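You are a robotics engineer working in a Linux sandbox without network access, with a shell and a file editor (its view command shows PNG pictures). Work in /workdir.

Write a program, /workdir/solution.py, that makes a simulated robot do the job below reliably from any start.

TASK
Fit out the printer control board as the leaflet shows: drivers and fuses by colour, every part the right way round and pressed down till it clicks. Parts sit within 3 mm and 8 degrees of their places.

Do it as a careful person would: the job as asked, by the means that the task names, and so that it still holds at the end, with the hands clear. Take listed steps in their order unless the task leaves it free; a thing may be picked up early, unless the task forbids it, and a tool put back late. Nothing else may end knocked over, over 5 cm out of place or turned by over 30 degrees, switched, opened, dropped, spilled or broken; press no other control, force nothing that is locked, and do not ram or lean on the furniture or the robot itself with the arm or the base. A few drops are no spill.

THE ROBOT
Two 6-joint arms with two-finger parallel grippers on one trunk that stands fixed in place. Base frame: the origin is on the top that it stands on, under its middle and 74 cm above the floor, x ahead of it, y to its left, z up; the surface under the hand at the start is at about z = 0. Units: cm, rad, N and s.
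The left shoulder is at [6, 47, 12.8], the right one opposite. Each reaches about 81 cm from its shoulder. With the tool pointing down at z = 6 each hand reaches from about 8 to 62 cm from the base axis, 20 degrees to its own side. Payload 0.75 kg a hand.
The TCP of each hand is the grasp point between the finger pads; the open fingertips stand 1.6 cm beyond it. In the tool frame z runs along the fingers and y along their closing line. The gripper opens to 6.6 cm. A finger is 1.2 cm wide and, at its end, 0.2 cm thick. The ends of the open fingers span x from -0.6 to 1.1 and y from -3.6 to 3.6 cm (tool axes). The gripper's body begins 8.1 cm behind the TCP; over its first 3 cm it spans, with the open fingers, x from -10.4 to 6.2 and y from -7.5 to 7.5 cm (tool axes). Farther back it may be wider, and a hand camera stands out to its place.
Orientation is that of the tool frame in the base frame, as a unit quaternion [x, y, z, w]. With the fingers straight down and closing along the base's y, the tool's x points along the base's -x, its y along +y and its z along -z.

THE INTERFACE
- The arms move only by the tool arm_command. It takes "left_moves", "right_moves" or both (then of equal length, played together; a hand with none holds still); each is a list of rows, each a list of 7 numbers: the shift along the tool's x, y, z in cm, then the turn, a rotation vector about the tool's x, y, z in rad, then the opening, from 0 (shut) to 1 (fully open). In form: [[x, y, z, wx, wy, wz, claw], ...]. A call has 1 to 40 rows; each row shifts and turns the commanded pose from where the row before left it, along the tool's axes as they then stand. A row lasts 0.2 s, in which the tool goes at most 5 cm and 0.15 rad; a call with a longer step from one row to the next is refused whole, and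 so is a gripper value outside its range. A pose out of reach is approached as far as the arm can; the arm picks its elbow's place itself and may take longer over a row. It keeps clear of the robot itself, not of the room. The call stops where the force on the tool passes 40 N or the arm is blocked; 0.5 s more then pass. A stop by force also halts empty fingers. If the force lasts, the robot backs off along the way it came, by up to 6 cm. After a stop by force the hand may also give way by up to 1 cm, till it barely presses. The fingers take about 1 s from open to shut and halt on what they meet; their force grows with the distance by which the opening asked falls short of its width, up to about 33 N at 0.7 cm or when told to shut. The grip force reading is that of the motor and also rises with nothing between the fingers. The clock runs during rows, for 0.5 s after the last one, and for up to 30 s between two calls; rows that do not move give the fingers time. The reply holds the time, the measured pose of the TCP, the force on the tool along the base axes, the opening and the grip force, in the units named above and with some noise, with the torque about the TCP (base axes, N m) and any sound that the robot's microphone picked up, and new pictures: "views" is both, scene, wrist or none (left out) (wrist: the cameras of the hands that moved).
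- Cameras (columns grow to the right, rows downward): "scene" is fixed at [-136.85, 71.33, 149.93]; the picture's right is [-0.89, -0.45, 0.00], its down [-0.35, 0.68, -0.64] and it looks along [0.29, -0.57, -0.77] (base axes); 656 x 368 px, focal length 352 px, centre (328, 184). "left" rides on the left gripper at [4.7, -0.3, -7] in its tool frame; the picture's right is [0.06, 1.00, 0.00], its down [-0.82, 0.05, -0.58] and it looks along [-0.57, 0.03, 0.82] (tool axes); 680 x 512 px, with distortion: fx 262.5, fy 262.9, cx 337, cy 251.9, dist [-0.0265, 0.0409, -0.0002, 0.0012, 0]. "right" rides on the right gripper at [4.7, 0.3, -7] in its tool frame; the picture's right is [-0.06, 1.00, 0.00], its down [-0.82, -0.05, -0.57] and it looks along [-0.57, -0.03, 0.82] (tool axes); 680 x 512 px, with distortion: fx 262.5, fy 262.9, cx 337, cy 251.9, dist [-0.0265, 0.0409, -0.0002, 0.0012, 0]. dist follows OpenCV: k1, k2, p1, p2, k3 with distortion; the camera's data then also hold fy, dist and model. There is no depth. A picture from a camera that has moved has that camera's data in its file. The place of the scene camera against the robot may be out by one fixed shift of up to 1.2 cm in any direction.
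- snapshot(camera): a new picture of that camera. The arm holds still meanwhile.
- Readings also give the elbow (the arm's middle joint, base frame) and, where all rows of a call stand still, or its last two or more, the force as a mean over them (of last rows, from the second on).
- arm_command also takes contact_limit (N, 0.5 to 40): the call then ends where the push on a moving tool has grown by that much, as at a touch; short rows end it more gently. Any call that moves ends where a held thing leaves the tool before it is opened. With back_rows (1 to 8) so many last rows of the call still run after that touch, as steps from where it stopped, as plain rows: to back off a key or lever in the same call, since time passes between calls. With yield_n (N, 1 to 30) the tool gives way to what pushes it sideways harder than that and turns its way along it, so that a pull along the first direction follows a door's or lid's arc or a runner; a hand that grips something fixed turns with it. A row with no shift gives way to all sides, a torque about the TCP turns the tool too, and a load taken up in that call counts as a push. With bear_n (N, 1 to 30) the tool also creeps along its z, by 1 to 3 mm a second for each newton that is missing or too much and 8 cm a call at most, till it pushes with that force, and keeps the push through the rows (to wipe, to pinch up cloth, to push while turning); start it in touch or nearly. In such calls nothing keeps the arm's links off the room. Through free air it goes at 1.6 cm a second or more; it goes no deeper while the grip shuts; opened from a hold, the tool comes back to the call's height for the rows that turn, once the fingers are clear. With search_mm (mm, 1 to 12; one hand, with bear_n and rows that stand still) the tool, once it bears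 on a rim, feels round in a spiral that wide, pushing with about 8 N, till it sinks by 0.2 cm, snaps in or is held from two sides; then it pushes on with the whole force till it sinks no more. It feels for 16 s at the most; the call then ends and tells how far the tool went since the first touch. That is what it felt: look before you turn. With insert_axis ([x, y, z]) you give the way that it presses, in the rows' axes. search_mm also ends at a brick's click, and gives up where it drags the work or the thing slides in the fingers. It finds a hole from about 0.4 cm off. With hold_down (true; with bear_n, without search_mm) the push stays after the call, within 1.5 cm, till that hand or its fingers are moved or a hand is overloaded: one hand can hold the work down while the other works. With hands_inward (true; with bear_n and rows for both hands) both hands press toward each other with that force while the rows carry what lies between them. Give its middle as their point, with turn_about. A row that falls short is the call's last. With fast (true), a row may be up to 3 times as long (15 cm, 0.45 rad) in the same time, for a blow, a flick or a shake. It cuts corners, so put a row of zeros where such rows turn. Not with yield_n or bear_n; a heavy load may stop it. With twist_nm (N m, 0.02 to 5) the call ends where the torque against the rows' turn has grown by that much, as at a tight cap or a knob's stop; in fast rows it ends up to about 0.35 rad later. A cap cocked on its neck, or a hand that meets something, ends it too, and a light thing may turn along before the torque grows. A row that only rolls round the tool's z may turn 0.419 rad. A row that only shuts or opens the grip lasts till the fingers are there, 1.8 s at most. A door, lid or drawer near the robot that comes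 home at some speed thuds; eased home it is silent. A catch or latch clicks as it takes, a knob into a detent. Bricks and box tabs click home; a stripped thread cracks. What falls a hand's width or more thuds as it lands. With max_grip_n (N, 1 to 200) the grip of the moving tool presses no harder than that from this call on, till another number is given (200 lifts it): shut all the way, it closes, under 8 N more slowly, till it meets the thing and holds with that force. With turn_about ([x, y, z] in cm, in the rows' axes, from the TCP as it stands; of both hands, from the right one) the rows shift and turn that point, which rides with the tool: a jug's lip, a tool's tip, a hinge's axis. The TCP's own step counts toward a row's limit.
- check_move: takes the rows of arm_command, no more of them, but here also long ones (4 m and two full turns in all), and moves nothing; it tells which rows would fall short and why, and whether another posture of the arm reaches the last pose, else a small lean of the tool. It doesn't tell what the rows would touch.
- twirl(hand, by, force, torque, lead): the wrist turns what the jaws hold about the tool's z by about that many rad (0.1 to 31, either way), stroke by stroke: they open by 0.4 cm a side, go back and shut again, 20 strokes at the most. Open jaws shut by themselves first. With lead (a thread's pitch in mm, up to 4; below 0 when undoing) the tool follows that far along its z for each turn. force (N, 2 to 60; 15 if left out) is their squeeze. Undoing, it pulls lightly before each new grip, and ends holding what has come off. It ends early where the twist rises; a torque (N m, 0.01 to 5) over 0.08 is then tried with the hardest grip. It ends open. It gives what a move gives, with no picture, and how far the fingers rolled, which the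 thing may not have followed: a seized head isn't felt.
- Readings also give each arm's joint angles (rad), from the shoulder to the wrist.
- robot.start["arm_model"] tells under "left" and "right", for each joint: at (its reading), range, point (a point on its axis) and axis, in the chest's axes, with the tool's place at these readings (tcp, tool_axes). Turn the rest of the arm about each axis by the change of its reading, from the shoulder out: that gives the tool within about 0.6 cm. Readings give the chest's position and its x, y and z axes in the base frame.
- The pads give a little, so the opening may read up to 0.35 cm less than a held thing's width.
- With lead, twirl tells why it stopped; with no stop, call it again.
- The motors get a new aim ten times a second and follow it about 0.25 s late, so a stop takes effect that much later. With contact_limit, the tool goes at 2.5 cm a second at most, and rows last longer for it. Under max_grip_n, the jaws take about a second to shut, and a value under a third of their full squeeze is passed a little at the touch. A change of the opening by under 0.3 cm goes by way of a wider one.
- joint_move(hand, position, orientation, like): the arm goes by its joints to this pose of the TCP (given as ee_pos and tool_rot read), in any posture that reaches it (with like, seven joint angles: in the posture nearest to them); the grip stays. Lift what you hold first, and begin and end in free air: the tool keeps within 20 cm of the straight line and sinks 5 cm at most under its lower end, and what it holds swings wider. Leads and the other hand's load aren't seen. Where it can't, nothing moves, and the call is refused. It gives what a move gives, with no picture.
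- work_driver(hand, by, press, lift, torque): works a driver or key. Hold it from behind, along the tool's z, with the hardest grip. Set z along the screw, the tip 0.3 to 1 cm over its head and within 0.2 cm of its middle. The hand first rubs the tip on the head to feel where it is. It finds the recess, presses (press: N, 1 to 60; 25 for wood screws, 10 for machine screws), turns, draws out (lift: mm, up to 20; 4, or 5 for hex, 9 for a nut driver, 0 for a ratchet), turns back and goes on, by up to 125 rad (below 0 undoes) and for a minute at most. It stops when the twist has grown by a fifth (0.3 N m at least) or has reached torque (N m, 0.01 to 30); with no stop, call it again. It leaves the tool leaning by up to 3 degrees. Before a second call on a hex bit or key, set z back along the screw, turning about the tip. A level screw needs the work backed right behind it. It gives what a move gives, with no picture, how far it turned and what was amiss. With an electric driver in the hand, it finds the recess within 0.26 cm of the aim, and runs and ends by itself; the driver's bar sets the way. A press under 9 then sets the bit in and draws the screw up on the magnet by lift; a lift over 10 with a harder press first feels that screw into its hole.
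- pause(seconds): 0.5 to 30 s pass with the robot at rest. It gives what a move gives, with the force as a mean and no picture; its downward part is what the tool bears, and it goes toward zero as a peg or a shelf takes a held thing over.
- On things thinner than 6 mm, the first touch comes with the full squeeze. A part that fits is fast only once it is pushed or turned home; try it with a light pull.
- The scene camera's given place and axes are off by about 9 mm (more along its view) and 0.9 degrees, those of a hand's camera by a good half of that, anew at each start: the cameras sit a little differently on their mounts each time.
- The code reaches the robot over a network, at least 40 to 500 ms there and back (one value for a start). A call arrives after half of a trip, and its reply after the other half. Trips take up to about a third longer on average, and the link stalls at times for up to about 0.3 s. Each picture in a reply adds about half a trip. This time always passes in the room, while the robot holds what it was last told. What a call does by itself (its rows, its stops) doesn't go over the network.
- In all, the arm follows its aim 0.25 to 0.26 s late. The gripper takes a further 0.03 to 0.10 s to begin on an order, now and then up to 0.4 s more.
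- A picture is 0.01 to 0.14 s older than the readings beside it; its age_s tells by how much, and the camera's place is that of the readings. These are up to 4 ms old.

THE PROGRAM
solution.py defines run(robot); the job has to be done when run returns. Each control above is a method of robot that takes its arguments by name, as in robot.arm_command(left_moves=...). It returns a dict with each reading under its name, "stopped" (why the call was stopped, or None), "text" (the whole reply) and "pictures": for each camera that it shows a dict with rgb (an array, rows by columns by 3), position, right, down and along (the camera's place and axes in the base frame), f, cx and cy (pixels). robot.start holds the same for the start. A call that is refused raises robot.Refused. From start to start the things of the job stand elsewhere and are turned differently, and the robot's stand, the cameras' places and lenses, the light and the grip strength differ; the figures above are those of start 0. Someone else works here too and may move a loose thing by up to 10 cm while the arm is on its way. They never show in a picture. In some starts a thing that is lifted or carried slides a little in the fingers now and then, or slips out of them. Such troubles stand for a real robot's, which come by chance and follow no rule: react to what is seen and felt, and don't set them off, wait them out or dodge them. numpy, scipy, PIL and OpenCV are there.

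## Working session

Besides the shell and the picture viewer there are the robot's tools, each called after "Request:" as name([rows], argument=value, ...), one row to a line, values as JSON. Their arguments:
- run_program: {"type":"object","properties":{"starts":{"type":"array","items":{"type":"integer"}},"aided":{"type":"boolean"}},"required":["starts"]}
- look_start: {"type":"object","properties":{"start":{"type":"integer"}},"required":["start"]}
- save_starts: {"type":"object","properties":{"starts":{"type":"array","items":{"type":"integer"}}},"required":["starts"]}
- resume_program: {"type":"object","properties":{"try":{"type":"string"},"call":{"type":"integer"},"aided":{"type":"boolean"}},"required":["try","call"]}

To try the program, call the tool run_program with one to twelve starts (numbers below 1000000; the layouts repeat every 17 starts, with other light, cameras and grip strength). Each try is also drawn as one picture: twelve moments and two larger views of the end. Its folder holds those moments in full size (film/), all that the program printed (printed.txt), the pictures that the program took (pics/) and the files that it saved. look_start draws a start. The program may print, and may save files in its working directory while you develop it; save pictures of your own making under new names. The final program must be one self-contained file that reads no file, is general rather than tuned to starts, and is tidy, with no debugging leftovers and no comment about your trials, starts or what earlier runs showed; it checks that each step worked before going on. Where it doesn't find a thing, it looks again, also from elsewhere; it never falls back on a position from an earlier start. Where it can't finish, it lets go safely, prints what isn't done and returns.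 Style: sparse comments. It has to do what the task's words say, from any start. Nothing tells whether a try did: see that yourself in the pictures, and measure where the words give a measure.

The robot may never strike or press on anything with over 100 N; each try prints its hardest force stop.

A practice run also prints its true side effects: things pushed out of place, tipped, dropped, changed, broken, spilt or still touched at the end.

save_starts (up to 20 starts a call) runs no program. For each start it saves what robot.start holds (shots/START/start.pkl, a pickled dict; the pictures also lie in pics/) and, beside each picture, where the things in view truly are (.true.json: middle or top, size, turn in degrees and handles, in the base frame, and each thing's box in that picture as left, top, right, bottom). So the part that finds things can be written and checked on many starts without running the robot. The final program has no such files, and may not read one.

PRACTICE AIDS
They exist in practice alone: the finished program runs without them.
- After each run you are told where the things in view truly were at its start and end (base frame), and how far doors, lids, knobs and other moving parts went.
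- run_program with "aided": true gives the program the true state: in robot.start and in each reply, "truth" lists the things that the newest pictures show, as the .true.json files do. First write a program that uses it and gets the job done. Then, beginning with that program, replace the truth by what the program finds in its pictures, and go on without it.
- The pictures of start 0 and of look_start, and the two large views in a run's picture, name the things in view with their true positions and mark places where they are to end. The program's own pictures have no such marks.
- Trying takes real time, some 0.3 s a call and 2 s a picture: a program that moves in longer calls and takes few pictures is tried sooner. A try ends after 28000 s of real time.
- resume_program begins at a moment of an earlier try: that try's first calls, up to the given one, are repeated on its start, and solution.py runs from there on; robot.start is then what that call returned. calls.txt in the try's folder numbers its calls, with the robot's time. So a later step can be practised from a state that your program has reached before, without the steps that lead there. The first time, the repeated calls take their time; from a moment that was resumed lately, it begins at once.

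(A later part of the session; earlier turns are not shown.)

```bash
cd /workdir; wc -l src/*.py; cat src/j_job.py
```

```text
   179 src/a_geom.py
   164 src/b_models.py
   207 src/c_fit.py
   287 src/d_arm.py
    91 src/e_board.py
    83 src/f_space.py
   292 src/g_scene.py
   204 src/h_plan.py
   294 src/i_bench.py
   464 src/j_job.py
  2265 total
from i_bench import *

# ---------------------------------------------------------------- the job

# How far beside its seat a part is offered, try after try, along the camera's view.
OFFERS = (0, 0, 0, 0.2, -0.2)
ROLL = np.eye(6)[5]
TWIST = np.outer((0, 1, -1, 1, -1, 0), ROLL)


class Fitter(Bench):
    def come_down(self, arm, hand, opening=None, views="wrist"):
        """Brings a hand to a pose, the last of the way straight from above."""
        above = arm.reach(raised(hand, 1), -0.02)
        self.go(arm, above, opening)
        arm.jump(above)
        if stopped := arm.follow(arm.line(hand, stride=0.5), views=views):
            raise Trouble(stopped)

    def rise(self, arm, height, views="none"):
        if stopped := arm.follow(arm.line(raised(arm.hand(), height), stride=1), views=views):
            raise Trouble(stopped)

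    def let_go(self, part, opening):
        """Opens the fingers; after a click the hand bears down a little meanwhile, so that it pulls on no latch."""
        arm = self.working
        if part.held is not None and arm.width > part.grip - 0.15:
            part.pose = arm.hand() @ part.held
        part.held, arm.load = None, np.zeros((0, 3))
        if not part.base:
            arm.push(arm.joints, arm.hand()[:3, 3], -2 * Z)
        arm.send([], opening)

    def check_hold(self, part, stopped=None):
        part.pose = self.working.hand() @ part.held
        if stopped or abs(self.working.width - part.grip) > min(0.25, 0.6 * part.grip):
            raise Trouble(stopped or "it slipped out")

    def take_hold(self, part, plan):
        if plan.cost == np.inf:
            raise Trouble("no grasp")
        arm = plan.arm
        self.come_down(arm, raised(part.pose @ plan.grasp, 2), max(plan.wide, 2.8))
        view = arm.view()
        found = self.track(part, view, part.middle, np.eye(3), (0.15, 0.15, 0.04), (0.005, 0.005, 0.03))
        report("pre", part, found, [view], boxes=self.boxes(part))  # DEV
        if found.fit + found.agreement > 0.5 and norm(found.middle - part.middle) < 0.6:
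            part.pose = raised(found.pose, max((part.middle - found.middle)[2] - 0.04, 0))
        elif part.trouble != "it has moved":
            raise Trouble("it has moved")
        part.failed.append(plan.grasp)
        if plan.wide < 2.5:
            arm.send([], plan.wide)
        miss = arm.settle(part.pose @ plan.grasp, 0.04 + 0.11 * (plan.wide - plan.width))
        if miss > 0.45:
            raise Trouble("the fingers met something")
        arm.relax(0)
        report("grip", part, miss=miss, width=arm.width - plan.width, off=gap(arm.hand(), part.pose @ plan.grasp)[:3] * 10)  # DEV
        ideal, width, widest = inv(plan.grasp), arm.width + 0.09, abs(plan.grasp[:3, 1]) @ part.kind.shape.size
        deep, meant = (-carry(T, part.kind.shape.vertices)[:, 2].min() for T in (inv(arm.hand()) @ part.pose, ideal))
        if max(plan.width - width, width - widest) > min(0.16, 0.4 * plan.width) or deep < 0.55 * meant:
            arm.relax(min(arm.width + 0.6, OPEN))
            raise Trouble("the grip was wrong")
        part.held = nudge(ideal, gap(inv(arm.hand()) @ part.pose, ideal) * (1, 0, 1, 0, 1, 0))
        part.grip, arm.load = arm.width, carry(part.held, part.kind.shape.corners)

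    def look_at_held(self, part, view):
        """Corrects how a part sits in the fingers."""
        self.check_hold(part)
        hand = view.arm.hand()
        found = self.track(part, view, hand[:3, 3], hand[:3, :3], (0.06, 0.03, 0.04), 0.003)
        report("held", part, found, [view], boxes=self.boxes(part))  # DEV
        part.pose, part.held = found.pose, inv(hand) @ found.pose

    def pick(self, part, plan):
        self.take_hold(part, plan)
        self.rise(plan.arm, 2.5, "wrist")
        self.look_at_held(part, plan.arm.view())

    def put_down(self, part, goal, opening):
        arm = self.working
        self.come_down(arm, raised(goal, 0.5) @ inv(part.held), views="none")
        self.check_hold(part)
        arm.follow(arm.line(raised(goal, -2 * GRAZE) @ inv(part.held), stride=0.3))
        self.let_go(part, opening)
        self.rise(arm, 3)
        part.failed.clear()

    def press(self, arm, point, way):
        """Presses down, harder and harder, till something is heard or stays stuck well short of the end of its way."""
        start = arm.hand()
        for force in (11, 17, 23, 29):
            before = arm.hand()[2, 3]
            joints = arm.reach(raised(start, before - start[2, 3]), -1)
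            stopped = arm.push(joints, point, -force * Z, np.outer((6, -6, 0), SHAKE) * (not arm.clicked))
            *aside, sunk = (start - arm.hand())[:3, 3]
            say("press", force, sunk * 10, np.array(aside) * 10, arm.force, arm.clicked, quiet=True)  # DEV
            blocked = force > 20 and way - sunk > 0.4 and before - arm.hand()[2, 3] < 0.06
            if stopped or arm.sound or blocked or norm(aside) > 0.35 or sunk > way + 0.4:
                break

    def insert(self, part, plan):
        arm, depth = plan.arm, part.kind.depth
        seat, goal = inv(self.board.pose) @ plan.goal, plan.goal

        def miss(height):
            return gap(frame(aside + height * Z) @ goal, arm.hand() @ part.held)[[0, 1, 2, 5]]

        def lower(height, shakes):
            self.check_hold(part, arm.guide(part.pose[:3, 3], np.minimum(miss(height), (1, 1, 0, 1)), shakes))
            return norm(miss(0)[:2]), -miss(0)[2]

        for _ in range(3):
            self.come_down(arm, raised(goal, depth + 0.9) @ inv(part.held))
            view, arm.sound = arm.view(), None
            self.look_at_held(part, view)
            goal = self.board_in(view) @ seat
            aside = OFFERS[part.offers % len(OFFERS)] * np.cross(arm.hand()[:3, 1], Z)
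            part.offers += 1
            report("hover", part, goal=goal, board=gap(goal, plan.goal)[:3] * 10)  # DEV
            for clearance in (0.65, 0.4, 0.25, 0.25):
                beside, above = lower(depth + clearance, (16, -13, 10, -7, 4, 0))
                report("poise", part, miss=miss(depth) * (10, 10, 10, 57))  # DEV
                if above < depth + (0.35 if beside < 0.06 else 0):
                    break
            if beside < 0.25 and not arm.sound:
                beside, above = lower(0.2 if part.base else depth - 0.7, (-5, 5, -5, 5, -5, 4, 0))
            report("down", part, miss=miss(0) * (10, 10, 10, 57))  # DEV
            if part.base:
                # A heat sink that latches while it is held levers its driver loose, so it is only laid on.
                if arm.sound or beside < 0.16 and above < 0.47:
                    return
            elif arm.clicked or not arm.sound and beside < 0.22 and above < depth - 0.08:
                self.press(arm, goal[:3, 3], above)
                report("pressed", part, miss=miss(0) * (10, 10, 10, 57), click=arm.clicked)  # DEV
                if arm.clicked or not arm.sound and norm(miss(0)[:3]) < 0.25:
                    return
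                if not arm.sound:
                    self.rise(arm, depth + 1)
                    break
            self.rise(arm, depth + 1)
        raise Trouble("it did not go in")

    def fingers_on(self, part, width):
        """An arm, best the one that saw a part in its seat, and the pose of its hand with the fingertips on the part."""
        def effort(option):
            arm, hand = option
            leaning = 9 * width * norm(hand[:2, 2])
            return strain(arm, hand) + 0.5 * norm(gap(hand, arm.hand())[3:]) + (arm is not self.working) + leaning

        top, space, part.pressed = part.pose @ frame(part.kind.shape.hi[2] * Z), self.space(part), True
        hands = [frame(top[:3, 3], facing(heading(top) + yaw * DEG, lean * DEG))
                 for yaw in range(0, 360, 180 if width else 45) for lean in (0, -15, 15)]
        options = [(arm, hand) for hand in hands if space.room(hand, hand_balls(width)) > 0.1 for arm in self.arms]
        if not options:
            raise Trouble("no room to press")
        return min(options, key=effort)

    def press_home(self, part):
        """Presses on a part that stands in its seat; a heat sink rocks on its chip unless the fingers are apart."""
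        width = 0.7 if part.base else 0
        arm, hand = self.fingers_on(part, width)
        self.come_down(arm, raised(hand, 0.6), width, "none")
        arm.sound = None
        for height in (0.3, -0.15):
            arm.guide(hand[:3, 3], gap(raised(hand, height), arm.hand())[[0, 1, 2, 5]], (-8, 6, -4, 0))
        # A heat sink that is struck home jars its driver loose, so the push on it grows slowly.
        for _ in range(7 if part.base else 0):
            miss = gap(hand, arm.hand())[:3]
            if not arm.sound and norm(miss) < 0.45:
                arm.guide(hand[:3, 3], (*miss[:2] / 2, -0.2, 0), (-4, 3, -2, 0))
                say("ramp", -gap(hand, arm.hand())[:3] * 10, arm.force, quiet=True)  # DEV
        if not arm.sound and not part.base:
            self.press(arm, hand[:3, 3], 0.3)
        report("home", part, click=arm.clicked, off=gap(arm.hand(), hand)[:3] * 10, w=arm.width)  # DEV
        self.draw_back(part)

    def press_astride(self, part):
        """Presses on the ends of a driver that stand out from under its heat sink."""
        arm, hand = self.fingers_on(part, 2.0)
        self.come_down(arm, raised(hand, 2.2), 2.5)
        hand = self.board_in(arm.view()) @ inv(self.board.pose) @ hand
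        if arm.settle(raised(hand, 0.5), 0.09) > 0.45:
            raise Trouble("the fingers met something")
        arm.relax(1.55)
        arm.sound = None
        arm.guide(hand[:3, 3], gap(raised(hand, -0.1), arm.hand())[[0, 1, 2, 5]], (-8, 6, -4, 0))
        if not arm.sound:
            self.press(arm, hand[:3, 3], 0.3)
        arm.relax(2.5)
        self.rise(arm, 3)

    def stuck(self, part):
        foot = carry(inv(self.board.pose) @ part.pose, part.kind.shape.vertices[part.kind.shape.vertices[:, 2] < 0.01])
        return part.pose[2, 2] > 0.95 and foot[:, 2].max() < PCB - 0.35 and over_pcb(foot).any()

    def slide_off(self, part):
        """Works a part whose legs are caught under the PCB to its edge, and puts it on the table."""
        board, kind = self.board.pose, part.kind
        top = kind.shape.hi[2] * Z
        part.pose = frame(carry(part.pose, top) - top, rot(heading(part.pose) * Z))
        fittings = Space([(inv(board) @ T, lo, hi, colour) for T, lo, hi, colour in self.boxes(part, PLATE, *CHIPS)[1:]
                          if norm(carry(T, np.add(lo, hi) / 2) - part.middle) < 14])
        plan = plan_slide(self.arms, kind, part.pose, board, self.space(part), fittings, part.failed)
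        if plan.cost < np.inf: report("slide", part, plan=plan, steps=len(plan.way))  # DEV
        self.take_hold(part, plan)
        arm, force, passed = plan.arm, 5, 0
        way = [frame(arm.hand()[:3, 3] - plan.way[0][:3, 3]) @ hand for hand in plan.way]
        way += [frame((way[-1] - way[max(len(way) - 5, 0)])[:3, 3] * k / 3) @ way[-1] for k in range(1, 8)]
        for _ in range(90):
            hand = arm.hand()
            passed += np.argmin([norm(gap(each, hand) * (1, 1, 0, 0, 0, 0.5)) for each in way[passed:]])
            self.check_hold(part)
            if passed >= len(plan.way) or not over_pcb(carry(inv(board) @ part.pose, kind.shape.vertices)).any():
                break
            ahead = (way[passed + 4] - hand)[:3, 3] * (1, 1, 0)
            pull = min(force, 25) * ahead / max(norm(ahead), 0.3)
            stopped = arm.push(arm.reach(way[passed + 1], -1), hand[:3, 3], pull, 0.14 * TWIST)
            moved = norm(gap(arm.hand(), hand) * (1, 1, 0, 0, 0, 1))
            say("drag", passed, force, moved, gap(arm.hand(), way[passed])[[0, 1, 2, 5]], arm.width, quiet=True)  # DEV
            force = max(force + 2 * int(moved < 0.15) - 2 * int(moved > 0.4), 3)
            if stopped or force > 35:
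                raise Trouble("it is stuck")
        arm.relax()
        low = arm.hand()[2, 3]
        self.rise(arm, 1)
        if arm.hand()[2, 3] < low + 0.5:
            raise Trouble("it is stuck")
        self.rise(arm, 2)
        self.set_aside(part)

    def wedged_in(self, part):
        """The holders whose slots' walls an upright part touches without standing in one."""
        if part.pose[2, 2] < 0.95 or any(norm(gap(part.pose, slot)) < 0.7 for slot in self.slots(part.kind, part.middle)):
            return []
        walls = {number: Space([(T, lo - Z, hi, colour) for T, lo, hi, colour in HOLDERS[number].placed(pose)[1:]])
                 for number, pose in self.holders.items()}
        points = carry(part.pose, part.kind.shape.vertices)
        return [number for number in walls if walls[number].distances(points).min() < (0.4 if part.failed else 0.1)]

    def pull_free(self, part, plan):
        """Pulls a part up while the other hand holds its holder down, and puts it on the table."""
        self.take_hold(part, plan)
        arm, helper, start, near = plan.arm, plan.helper, plan.arm.hand(), raised(plan.holding, 1.2)
        space = Space(self.boxes() + hand_boxes(start, arm.width))
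        say("helper", (near[:3, 3] - part.middle), near[:3, 2], start[:3, 2])  # DEV
        helper.send([], 0)
        self.travel(helper, helper.reach(near @ BACK, -1), space, 0)
        try:
            helper.jump(helper.joints)
            if helper.settle(near, 0.2) > 0.6:
                raise Trouble("the fingers met something")
            for force in (8, 25):
                self.check_hold(part, helper.push(helper.reach(raised(plan.holding, 0.2), -1), near[:3, 3], -force * Z))
            for force in (6, 12, 18, 22, 25, 27, 29, 31, 33, 33):
                joints = arm.reach(raised(start, arm.hand()[2, 3] - start[2, 3]), -1)
                self.check_hold(part, arm.push(joints, start[:3, 3], force * Z, 0.07 * TWIST))
                say("pull", force, gap(arm.hand(), start) * (10, 10, 10, 57, 57, 57), arm.width, arm.force, arm.reply[helper.side + "_ee_pos"], arm.reply[helper.side + "_force"], quiet=True)  # DEV
                if arm.hand()[2, 3] > start[2, 3] + 1:
                    break
            else:
                raise Trouble("it is stuck")
        finally:
            arm.relax()
            helper.relax()
            helper.follow(helper.line(near) + helper.line(near @ BACK, near))
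            self.travel(helper, self.parked(helper), space, 0)
        self.rise(arm, 2)
        self.set_aside(part)

    def set_aside(self, part):
        """Puts a held part on the table, tilted as it is."""
        arm, space, options = self.working, Space(self.boxes(part)[1:]), []
        self.check_hold(part)
        for spot, yaw in itertools.product(self.free_spots(part), np.arange(-180, 180, 30) * DEG):
            R = rot(yaw * Z) @ part.pose[:3, :3]
            goal = frame(spot + (GRAZE - (part.kind.shape.vertices @ R[2]).min()) * Z, R)
            hand = goal @ inv(part.held)
            options.append((strain(arm, hand) + 0.1 * abs(yaw) - 3 * space.room(hand, hand_balls(arm.width + 1.2), 1), goal))
        self.put_down(part, min(options, key=lambda option: option[0])[1], arm.width + 1.2)

    def move_aside(self, part):
        self.find(part)
        start = self.standing(part)
        plan = plan_moves(self.arms, part.kind, start, [raised(start, 1)], self.space(part), part.failed)[0]
        self.take_hold(part, plan)
        self.rise(plan.arm, 2.5)
        self.set_aside(part)
        part.cleared = True

    def off_seat(self, part, board):
        """How far a part is from its seat: sideways, upward, and turned."""
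        seat = board @ part.seat
        shift = part.middle - carry(seat, part.kind.shape.middle)
        return np.array([norm(shift[:2]), abs(shift[2]), part.kind.turn_between(part.pose, seat)])

    def shows_in_seat(self, part, view, proud):
        """Whether a picture shows a part in its seat, or so much above it."""
        board = raised(self.board_in(view), proud)
        part.pose = board @ part.seat
        found = self.track(part, view, part.pose[:3, 3], np.eye(3), (0.08, 0.08, 0.05), 0.04)
        report("check", part, found, [view], boxes=self.boxes(part), seat=board @ part.seat)  # DEV
        part.pose = found.pose
        return found.agreement > 0.6 and (self.off_seat(part, board) < (0.25, 0.2, 5 * DEG)).all()

    def draw_back(self, part):
        """Lifts the hand from a part that it has put in, and counts that as fitted if it clicked and looks so."""
        arm = self.working
        self.rise(arm, 2.5, "wrist")
        part.pose = self.board.pose @ part.seat
        part.clicked |= arm.clicked or bool(part.base and arm.sound)
        part.pressed |= bool(arm.sound)
        if part.clicked and self.shows_in_seat(part, arm.view(), 0):
            self.accept(part)
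        elif part.base and not part.pressed and self.shows_in_seat(part, arm.view(), 0.13):
            self.press_home(part)

    def accept(self, part):
        part.fitted, part.pose = True, self.board.pose @ part.seat
        self.board.features.pop(part.base or SOCKETS[part.name], None)
        if not part.base:
            self.board.features[part] = part.kind.shape.moved(part.seat)
        report("done", part)  # DEV

    def unlatched(self):
        """How many more parts count as fitted than latches were heard to shut and not to open."""
        return sum(part.fitted for part in self.parts) - sum(arm.latches for arm in self.arms)

    def press_again(self, part):
        """Presses on a fitted part itself, since a push through its heat sink does not latch a driver."""
        part.pressed = False
        if any(other.base is part and other.fitted for other in self.parts):
            self.persist(part, self.press_astride, lambda: part.pressed)
        else:
            part.fitted = False
            self.board.features.pop(part, None)
            self.fit(part)

    def mend_latches(self, latest):
        """Presses on the parts near which a latch was heard to open, till as many have shut again."""
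        def distance(part):
            rooms = [Space([part.box()]).room(hand, hand_balls(width), 50) for arm in self.arms for hand, width in arm.pops]
            return min(rooms, default=0) + 1.5 * (part is latest)

        near = sorted((part for part in self.parts if part.fitted), key=distance)
        for part in itertools.chain(*((each, each.base) for each in near[:6])):
            if part and self.unlatched() > 0:
                say("AGAIN", part.name)  # DEV
                self.press_again(part)
        if self.unlatched() > 0:
            print(f"A latch near the {near[0].name} was heard to open and not to shut again.")
        self.working.latches += self.unlatched()
        for arm in self.arms:
            arm.pops.clear()

    @staticmethod
    def standing(part):
        lowest = carry(part.pose, part.kind.shape.vertices)[:, 2].min()
        return raised(part.pose, (GRAZE - lowest) * (lowest < 0.15))

    def make_way(self, part):
        """Moves the loose parts that lie close to one."""
        middle = part.middle
        for other in self.parts:
            if other is not part and not other.fitted and other.pose is not None and norm(other.middle - middle) < 3.5:
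                other.cleared = False
                self.persist(other, self.move_aside, lambda: other.cleared)

    def advance(self, part):
        """Does the next thing that brings a part nearer to being fitted."""
        self.find(part)
        off = self.off_seat(part, self.board.pose)
        if not part.pressed and (off < (0.4, 0.6 * part.kind.depth + 0.1, 12 * DEG)).all():
            return self.press_home(part)
        if part.clicked and (off < (0.6, 0.6, 10 * DEG)).all():
            return self.accept(part)
        part.clicked = False
        if self.stuck(part):
            return self.slide_off(part)
        for number in self.wedged_in(part):
            plan = plan_pull(self.arms, part.kind, part.pose, HOLDERS[number], self.holders[number], self.boxes(part), part.failed)
            if plan.cost < np.inf:
                return self.pull_free(part, plan)
        seats, space = [self.board.pose @ part.seat @ turn for turn in part.kind.turns], self.space(part)
        start = self.standing(part)
        plan = min(plan_moves(self.arms, part.kind, start, seats, space, part.failed), key=COST)
        if plan.cost > 9:
            first, onward = plan_stopover(self.arms, part.kind, start, seats, space, self.free_spots(part), part.failed)
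            if first.cost < np.inf and (plan.cost == np.inf or max(first.cost, onward) < plan.cost - 1):
                report("stage", part, plan=first, onward=onward)  # DEV
                self.pick(part, first)
                return self.put_down(part, first.goal, first.loose)
        if plan.cost == np.inf:
            self.make_way(part)
        else: report("plan", part, plan=plan)  # DEV
        self.pick(part, plan)
        self.insert(part, plan)
        self.let_go(part, plan.loose)
        part.pressed = False
        self.draw_back(part)

    def recover(self, part):
        """Gets the hand empty and clear after a step has failed."""
        arm = self.working
        with contextlib.suppress(Trouble):
            if part.held is not None:
                self.check_hold(part)
                if not self.stuck(part) and not self.wedged_in(part):
                    self.set_aside(part)
        if part.held is not None:
            part.pose = arm.hand() @ part.held
            self.let_go(part, min(part.grip + 0.6, OPEN))
            part.pose = raised(part.pose, min(2 - part.middle[2], 0))
        with contextlib.suppress(Trouble):
            self.rise(arm, 2.5)

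    def persist(self, part, step, done):
        for _ in range(14):
            try:
                if done() or part.searches > 3:
                    return
                if give_up(part): return  # DEV
                step(part)
            except Trouble as trouble:
                say("TROUBLE", part.name, str(trouble)[:60])  # DEV
                part.trouble = str(trouble)
                self.recover(part)

    def fit(self, part):
        if not part.base or part.base.fitted:
            self.persist(part, self.advance, lambda: part.fitted)

    def clear_away(self, part):
        self.find(part)
        if self.stuck(part):
            self.slide_off(part)
        else:
            part.cleared = True

    def work(self):
        self.take_stock(self.get_bearings())
        report("stock", self.parts)  # DEV
        for part in self.parts:
            self.persist(part, self.clear_away, lambda: part.cleared or part.pose is not None and (
                abs(carry(inv(self.board.pose), part.middle)[:2]) > (11.5, 7.7)).any())
        for part in 2 * self.parts:
            if not wanted(part): continue  # DEV
            part.searches = 0
            self.fit(part)
            self.mend_latches(part)
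            extra(self, part)  # DEV


def run(robot):
    fitter = Fitter(robot)
    try:
        fitter.work()
        fitter.go(fitter.working, fitter.parked(fitter.working), OPEN)
    except Trouble as trouble:
        print("Stopped:", trouble)
    for part in fitter.parts:
        if not part.fitted:
            if part.trouble == "not reached": continue  # DEV
            print(f"Not fitted: the {part.name} ({part.trouble})")
```

```bash
cd /workdir; cat src/i_bench.py
```

```text
from h_plan import *

# ---------------------------------------------------------------- what is known of the bench, and looking at it

TABLE = (np.eye(4), (-50, -99, -5), (99, 99, 0), "mat")
ROBOT = [(np.eye(4), (-9, -5.5, 0), (5.5, 5.5, 40), "mat")] + [
    (on_table(6, y, yaw * DEG), (-radius, -0.42 * radius, 0), (radius, 0.42 * radius, top), "black")
    for y in (-47, 47) for radius, top in ((7.5, 18), (10.5, 2)) for yaw in (0, 45, 90, 135)]
SURE = 1.9
LOOKOUTS = {"left": [(37, 28), (37, 17), (37, 6), (17, 6), (17, 17), (19, 26)],
            "right": [(37, -42), (37, -31), (37, -20), (37, -9), (16, -9), (14, -20), (16, -29), (24, -41)]}
# Close looks: how the hand leans, and where the top of the part is in the hand's frame.
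STANCES = [(-15, (0.5, 0, 2.2)), (0, (-1.5, 0, 2.4)), (0, (0.5, 0, 4.5)), (18, (-0.5, 0, 3)), (-30, (0.5, 0, 4)),
           (35, (0, 0, 4))]


class Trouble(Exception):
    """A step that did not work."""


class Part:
    def __init__(self, name, kind, seat, base=None):
        self.name, self.kind, self.seat, self.base = name, kind, seat, base
        self.pose = self.held = None
        self.seen = self.fitted = self.clicked = self.pressed = self.cleared = False
        self.grip = self.searches = self.offers = 0
        self.failed, self.leads, self.not_at, self.trouble = [], [], [], "not reached"

    @property
    def middle(self):
        return carry(self.pose, self.kind.shape.middle)

    def doubt(self, lead):
        return -lead.promise * 0.6 ** sum(norm((lead.middle - point)[:2]) < 1.5 for point in self.not_at)

    def mistaken_for(self, other):
        """Whether this part has only been guessed at, in the place that is now taken to be another's."""
        placed = isinstance(other, Part) and other.held is None and self.pose is not None and other.pose is not None
        return placed and not self.seen and norm((self.middle - other.middle)[:2]) < 1.5

    def box(self):
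        margin = 0.15 * (self.held is not None)
        return self.pose, self.kind.shape.lo - margin, self.kind.shape.hi + margin, self.kind.colour


def parts_in_order():
    """The leaflet's steps."""
    def plugged(name):
        return Part(name, KINDS[name], frame((*SOCKETS[name].middle[:2], PCB)))

    drivers = [plugged(f"{colour} driver") for colour in DRIVER_X]
    sinks = [Part(f"heat sink of the {each.name}", KINDS["heat sink"], raised(each.seat, 0.76), each) for each in drivers]
    others = ["radio", *(f"{colour} fuse" for colour in FUSE_X), "wide plug", "narrow plug", "relay", "stick", "card"]
    return [*drivers, *sinks, *map(plugged, others)]


class Bench:
    def __init__(self, robot):
        self.arms = [Arm(robot, side) for side in ("left", "right")]
        self.board, self.parts = Board(self.arms), parts_in_order()
        self.holders, self.leaflets, self.clutter, self.lookouts = {}, [], [], []
        self.working = None

    def boxes(self, *without):
        boxes = [TABLE, *ROBOT, *self.leaflets, *self.clutter]
        if self.board.place is not None:
            boxes += [box for shape in (PLATE, *FITTINGS) if shape not in without for box in shape.placed(self.board.pose)]
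        boxes += [box for number, pose in self.holders.items() if number not in without for box in HOLDERS[number].placed(pose)]
        return boxes + [part.box() for part in self.parts
                        if part.pose is not None and part not in without and not any(map(part.mistaken_for, without))]

    def space(self, *without):
        return Space(self.boxes(*without))

    def free_spots(self, part):
        """Places on the mat near the board with much room round them."""
        room = cv2.distanceTransform((~footprint(self.boxes(part)[1:], 0)).astype(np.uint8), cv2.DIST_L2, 5) * CELL
        worth, spots = np.minimum(room, 4) - 0.06 * norm((GRID - (30, 0)) * (1, 2), axis=2), []
        for _ in range(3):
            spots.append(np.r_[GRID.reshape(-1, 2)[worth.argmax()], 0])
            worth[norm(GRID - spots[-1][:2], axis=2) < 10] = -9
        return spots

    @staticmethod
    def parked(arm):
        return arm.reach(frame((27, 36 * arm.sign, 20), facing(-60 * arm.sign * DEG)))

    @staticmethod
    def travel(arm, joints, space, opening, views="none"):
        if stopped := arm.follow(route(arm, joints, space, opening), opening, views):
            raise Trouble(stopped)

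    def go(self, arm, joints, opening=None, views="none"):
        """Moves an arm through free air, the other one out of the way."""
        if joints is None:
            raise Trouble("out of reach")
        if self.working not in (None, arm):
            self.go(self.working, self.parked(self.working), OPEN)
        self.working, opening = arm, arm.opening if opening is None else opening
        self.travel(arm, joints, self.space(*(part for part in self.parts if part.held is not None)), opening, views)

    def look(self, arm, joints):
        self.go(arm, joints, OPEN, views="wrist")
        return arm.view()

    def get_bearings(self):
        """Looks over the whole bench with both hands, and calibrates the arms on the board."""
        views, near = [], []
        for arm in self.arms:
            arm.jump(self.parked(arm))
        for arm in self.arms:
            own = [self.look(arm, arm.reach(frame((x, y, 15.5), facing(-90 * arm.sign * DEG)))) for x, y in LOOKOUTS[arm.side]]
            arm.learn_camera(own)
            views += own
            own = [view for view in own if abs(view.camera[1, 3]) < 26]
            self.board.locate(own)
            for yaw, lean, roll in np.array([(-90, -25, 0), (-10, 0, 15), (-160, -10, -15)]) * DEG:
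                R = facing(yaw * arm.sign, lean) @ rot(roll * arm.sign * X)
                joints = arm.reach(frame(self.board.pose[:3, 3] + (0, 3 * arm.sign, 2) - R @ (2.5, 0, 8), R))
                if joints is not None:
                    own.append(self.look(arm, joints))
                    views.append(own[-1])
            near += own
        fitting = self.board.measure(near)
        say("board", self.board.place * (1, 1, 57.3), fitting)  # DEV
        note("calib", place=self.board.place, arms={a.side: dict(errors=a.errors, gain=a.gain, blur=a.blur, mount=a.mount) for a in self.arms})  # DEV
        if fitting < 3:
            raise Trouble("the board was not found")
        for view in views:
            view.camera = view.arm.camera(view.joints)
            self.lookouts.append((view.arm, view.joints))
        return views

    def candidates(self, views, kinds, allowed=True):
        """What might be a part of some kinds in some pictures, each with its promise."""
        trays = [HOLDERS[number].placed(pose)[0] for number, pose in self.holders.items()]
        chart = Chart(views, 1 + 1.3 * footprint(PLATE.placed(self.board.pose), 0) + 0.6 * footprint(trays, 0))
        allowed = allowed & ~footprint(ROBOT + self.leaflets, 1) & (abs(GRID - (28, -6)) < (29, 43)).all(2)
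        bulky = Space(ROBOT + [box for box in self.clutter if min(box[2][:2]) > 1.75])
        known, space, found = self.boxes(), self.space(), []
        for kind in kinds:
            for point in chart.spots(kind.colour, known, allowed)[:12]:
                if best := best_views(views, point, 3):
                    lead = recognise(best, kind, point, space, False, self.slots(kind, point))
                    lead.promise = max(lead.score + 2, 0.1) * (0.4 if bulky.distances(point[None]).min() < 1.5 else 1)
                    if lead.fit < 0.2:
                        lead.pose, lead.middle = frame(point - 0.7 * Z), point
                    found.append(lead)
        return found

    def take_stock(self, views):
        """Finds the holders, the leaflet, the loose parts and what else lies about."""
        loose = [part for part in self.parts if not part.fitted]
        for part in loose:
            part.pose, part.seen = None, False
        chart = Chart(views, 0.6)
        self.holders, self.leaflets, self.clutter = self.holders | chart.holders(), chart.leaflets(), []
        self.clutter = chart.clutter(self.boxes()[1:])
        found = self.candidates(views, dict.fromkeys(part.kind for part in loose))
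        for part in loose:
            part.leads = [lead for lead in found if lead.kind is part.kind]
            if part.kind.name == "card" and 0 in self.holders and not part.not_at:
                part.pose = self.holders[0] @ SLOTS["card"][0]
        for part, lead in sorted(((part, lead) for part in loose for lead in part.leads), key=lambda pair: Part.doubt(*pair)):
            free = all(other.pose is None or norm((other.middle - lead.middle)[:2]) > 1.5 for other in loose)
            if part.pose is None and lead.fit > 0.2 and free:
                part.pose, part.leads = lead.pose, [other for other in part.leads if other is not lead]
        self.clutter = []
        self.clutter = chart.clutter(self.boxes()[1:])
        note("stock", views=[v.index for v in views], boxes=self.boxes())  # DEV

    def slots(self, kind, point):
        """The poses near a point in which a part would stand in the holder or in the board."""
        poses = [self.board.pose @ part.seat for part in self.parts if part.kind is kind and not part.fitted]
        poses += [self.holders[0] @ slot for slot in SLOTS.get(kind.name.split()[-1], ()) if 0 in self.holders]
        return [T for T in poses if norm((T[:3, 3] - point)[:2]) < 2]

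    def viewpoint(self, part, views):
        """An arm and its joints for a close, free look at a part from another side than before."""
        point = part.middle
        top = np.r_[point[:2], max(carry(part.pose, part.kind.shape.corners)[:, 2].max(), 1.2)]
        others, space, options = self.space(part), self.space(), []
        sides = [(view.camera[:2, 3] - point[:2]) / (view.camera[2, 3] - point[2]) for view in views]
        for arm, yaw, (rank, (lean, spot)) in itertools.product(self.arms, range(0, 360, 20), enumerate(STANCES)):
            R = facing(yaw * DEG, lean * DEG)
            hand = frame(top - R @ spot, R)
            joints = arm.reach(hand, 0.05)
            if joints is not None and all(view.arm is arm for view in views):
                eye = arm.camera(joints)[:3, 3]
                alike = sum(np.exp(-(norm((eye - point)[:2] / (eye - point)[2] - side) / 0.55) ** 2) for side in sides)
                travel = 0.15 * abs(joints - arm.joints).max() + 0.5 * (arm is not self.working) - 0.05 * arm.sign * point[1]
                from_behind = part.kind.marked_in_front * part.pose[:3, 1] @ (eye - point) / norm(eye - point)
                options.append((0.15 * rank + 4 * alike + travel + 1.5 * from_behind, arm, joints, hand, eye))
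        best = (np.inf, None, None)
        for cost, arm, joints, hand, eye in sorted(options, key=lambda option: option[0]):
            if cost < best[0] and space.room(hand, hand_balls(OPEN)) > 0.9:
                hidden = others.cast(eye, ring(*point[:2], 1.6, 1.6, (point[2] + top[2]) / 2) - eye)[1] < 0.97
                best = min(best, (cost + 3 * hidden.mean(), arm, joints), key=lambda option: option[0])
        return best[1:]

    def place_holders(self, views, point):
        """Corrects the poses of the holders near a point by their slots."""
        for number, pose in self.holders.items():
            if Space(HOLDERS[number].placed(pose)).distances(point[None]).min() < 3:
                space, T = self.space(number), pose
                prior = inv(doubt_about(pose[:3, 3], pose, np.eye(3), (0.4, 0.4, 0.02), (0.001, 0.001, 0.04)))
                for resolution in (4, 10):
                    slots = [slot for slot in map(Shape, zip(HOLDERS[number].solids[1:]))]
                    pairs = [(Crop(view, carry(T, slot.middle), 3, resolution, space), slot)
                             for slot in slots for view in best_views(views, carry(T, slot.middle), 2)]
                    T = refine(pairs, T, prior, pose, slack=0.05)[0]
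                say("holder", number, gap(T, pose)[[0, 1, 5]] * (10, 10, 57), quiet=True)  # DEV
                self.holders[number] = on_table(*T[:2, 3], heading(T))

    def outdone(self, part, found, views):
        """Whether a larger part of a like colour explains the same pixels better."""
        if part.kind.name not in RIVALS:
            return False
        kind = KINDS[RIVALS[part.kind.name]]
        rival = recognise(views, kind, found.middle, self.space(part), True, [])
        space = Space([TABLE, (rival.pose, kind.shape.lo - 0.3, kind.shape.hi + 0.3, kind.colour)])
        eyes = [view.camera[:3, 3] for view in views]
        say("rival", rival.score / found.score, [space.cast(eye, (found.middle - eye)[None])[0][0] for eye in eyes], quiet=True)  # DEV
        return rival.score > found.score and all(space.cast(eye, (found.middle - eye)[None])[0] == kind.colour for eye in eyes)

    def examine(self, part):
        """Takes close looks at where a part is thought to be, till they leave no doubt; gives what they show."""
        kind, views = part.kind, [self.look(*self.viewpoint(part, []))]
        while len(views) < 4:
            views.append(self.look(*self.viewpoint(part, views)))
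            if len(views) == 2:
                self.place_holders(views, part.middle)
            for _ in range(2):
                point = part.middle
                found = recognise(views, kind, point, self.space(part), True, self.slots(kind, point), [part.pose])
                report("exam", part, found, views, point=point, boxes=self.boxes(part), hints=[part.pose, *self.slots(kind, point)])  # DEV
                if found.belief < 0.6 * SURE or self.outdone(part, found, views):
                    return SimpleNamespace(belief=0)
                part.pose = found.pose
                if norm((found.middle - point)[:2]) < 0.9:
                    break
            if found.belief > SURE and found.lead > 0.5:
                break
        return found

    def follow_leads(self, part, count):
        """Examines a part's pose and its likeliest leads, and keeps the best; less is asked after each vain search."""
        leads = sorted(part.leads, key=part.doubt)
        poses, part.leads = [part.pose] * (part.pose is not None) + [lead.pose for lead in leads[:count]], leads[count:]
        best = SimpleNamespace(belief=max(SURE - 0.25 * part.searches, 1.4), pose=None)
        for part.pose in poses:
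            point, found = part.middle, self.examine(part)
            best = max(best, found, key=lambda each: each.belief)
            if best.belief > SURE:
                break
            part.not_at.append(point)
        part.pose, part.seen = best.pose, best.pose is not None
        if part.seen:
            self.clutter = [box for box in self.clutter if Space([box]).distances(part.middle[None]).min() > 0.3]
            for other in self.parts:
                other.pose = None if other.mistaken_for(part) else other.pose
        return part.seen

    def find(self, part):
        """Makes sure of a part's pose: where it was, else near by, else anywhere."""
        if part.pose is not None:
            last = part.middle
            if self.follow_leads(part, 0 if part.seen else min(sum(lead.promise > 3 for lead in part.leads), 2)):
                return
            nearest = sorted(self.lookouts, key=lambda at: norm(carry(at[0].hand(at[1]), 15 * Z - 2 * X) - last))[:4]
            views = [self.look(*at) for at in sorted(nearest, key=lambda at: at[0] is not self.working)]
            part.leads += self.candidates(views, [part.kind], norm(GRID - last[:2], axis=2) < 15)
        if not self.follow_leads(part, 5):
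            part.searches += 1
            self.take_stock([self.look(*at) for at in self.lookouts])
            raise Trouble("not found")

    def board_in(self, view):
        """The board's pose as one picture shows it."""
        pose, pairs = self.board.pose, []
        for owner, shape in self.board.features.items():
            point = carry(pose, shape.middle)
            if norm(point - view.camera[:3, 3]) < 22 and view.window(carry(inv(view.camera) @ pose, shape.corners), 0):
                pairs.append((Crop(view, point, norm(shape.size) / 2 + 0.8, 40, self.space(owner)), shape))
        hand = view.arm.hand(view.joints)
        prior = inv(doubt_about(hand[:3, 3], pose, np.eye(3), 0.15, 0.006))
        found = refine(pairs, refine(pairs, pose, prior, rounds=4, soften=1.5)[0], prior, pose, slack=0.025)[0]
        return found if norm(gap(inv(found) @ hand, inv(pose) @ hand)[:3]) < 0.5 else pose

    def track(self, part, view, pivot, axes, shifts, turns):
        """Fits a part in one picture, near where it is thought to be."""
        kind, patches = part.kind, [Patch(view, part.kind, part.middle, 40, self.space(part))]
        doubt = doubt_about(pivot, part.pose, axes, shifts, turns)
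        return adjust(patches, kind, adjust(patches, kind, part.pose, doubt, soften=1.5).pose, doubt, part.pose)
```

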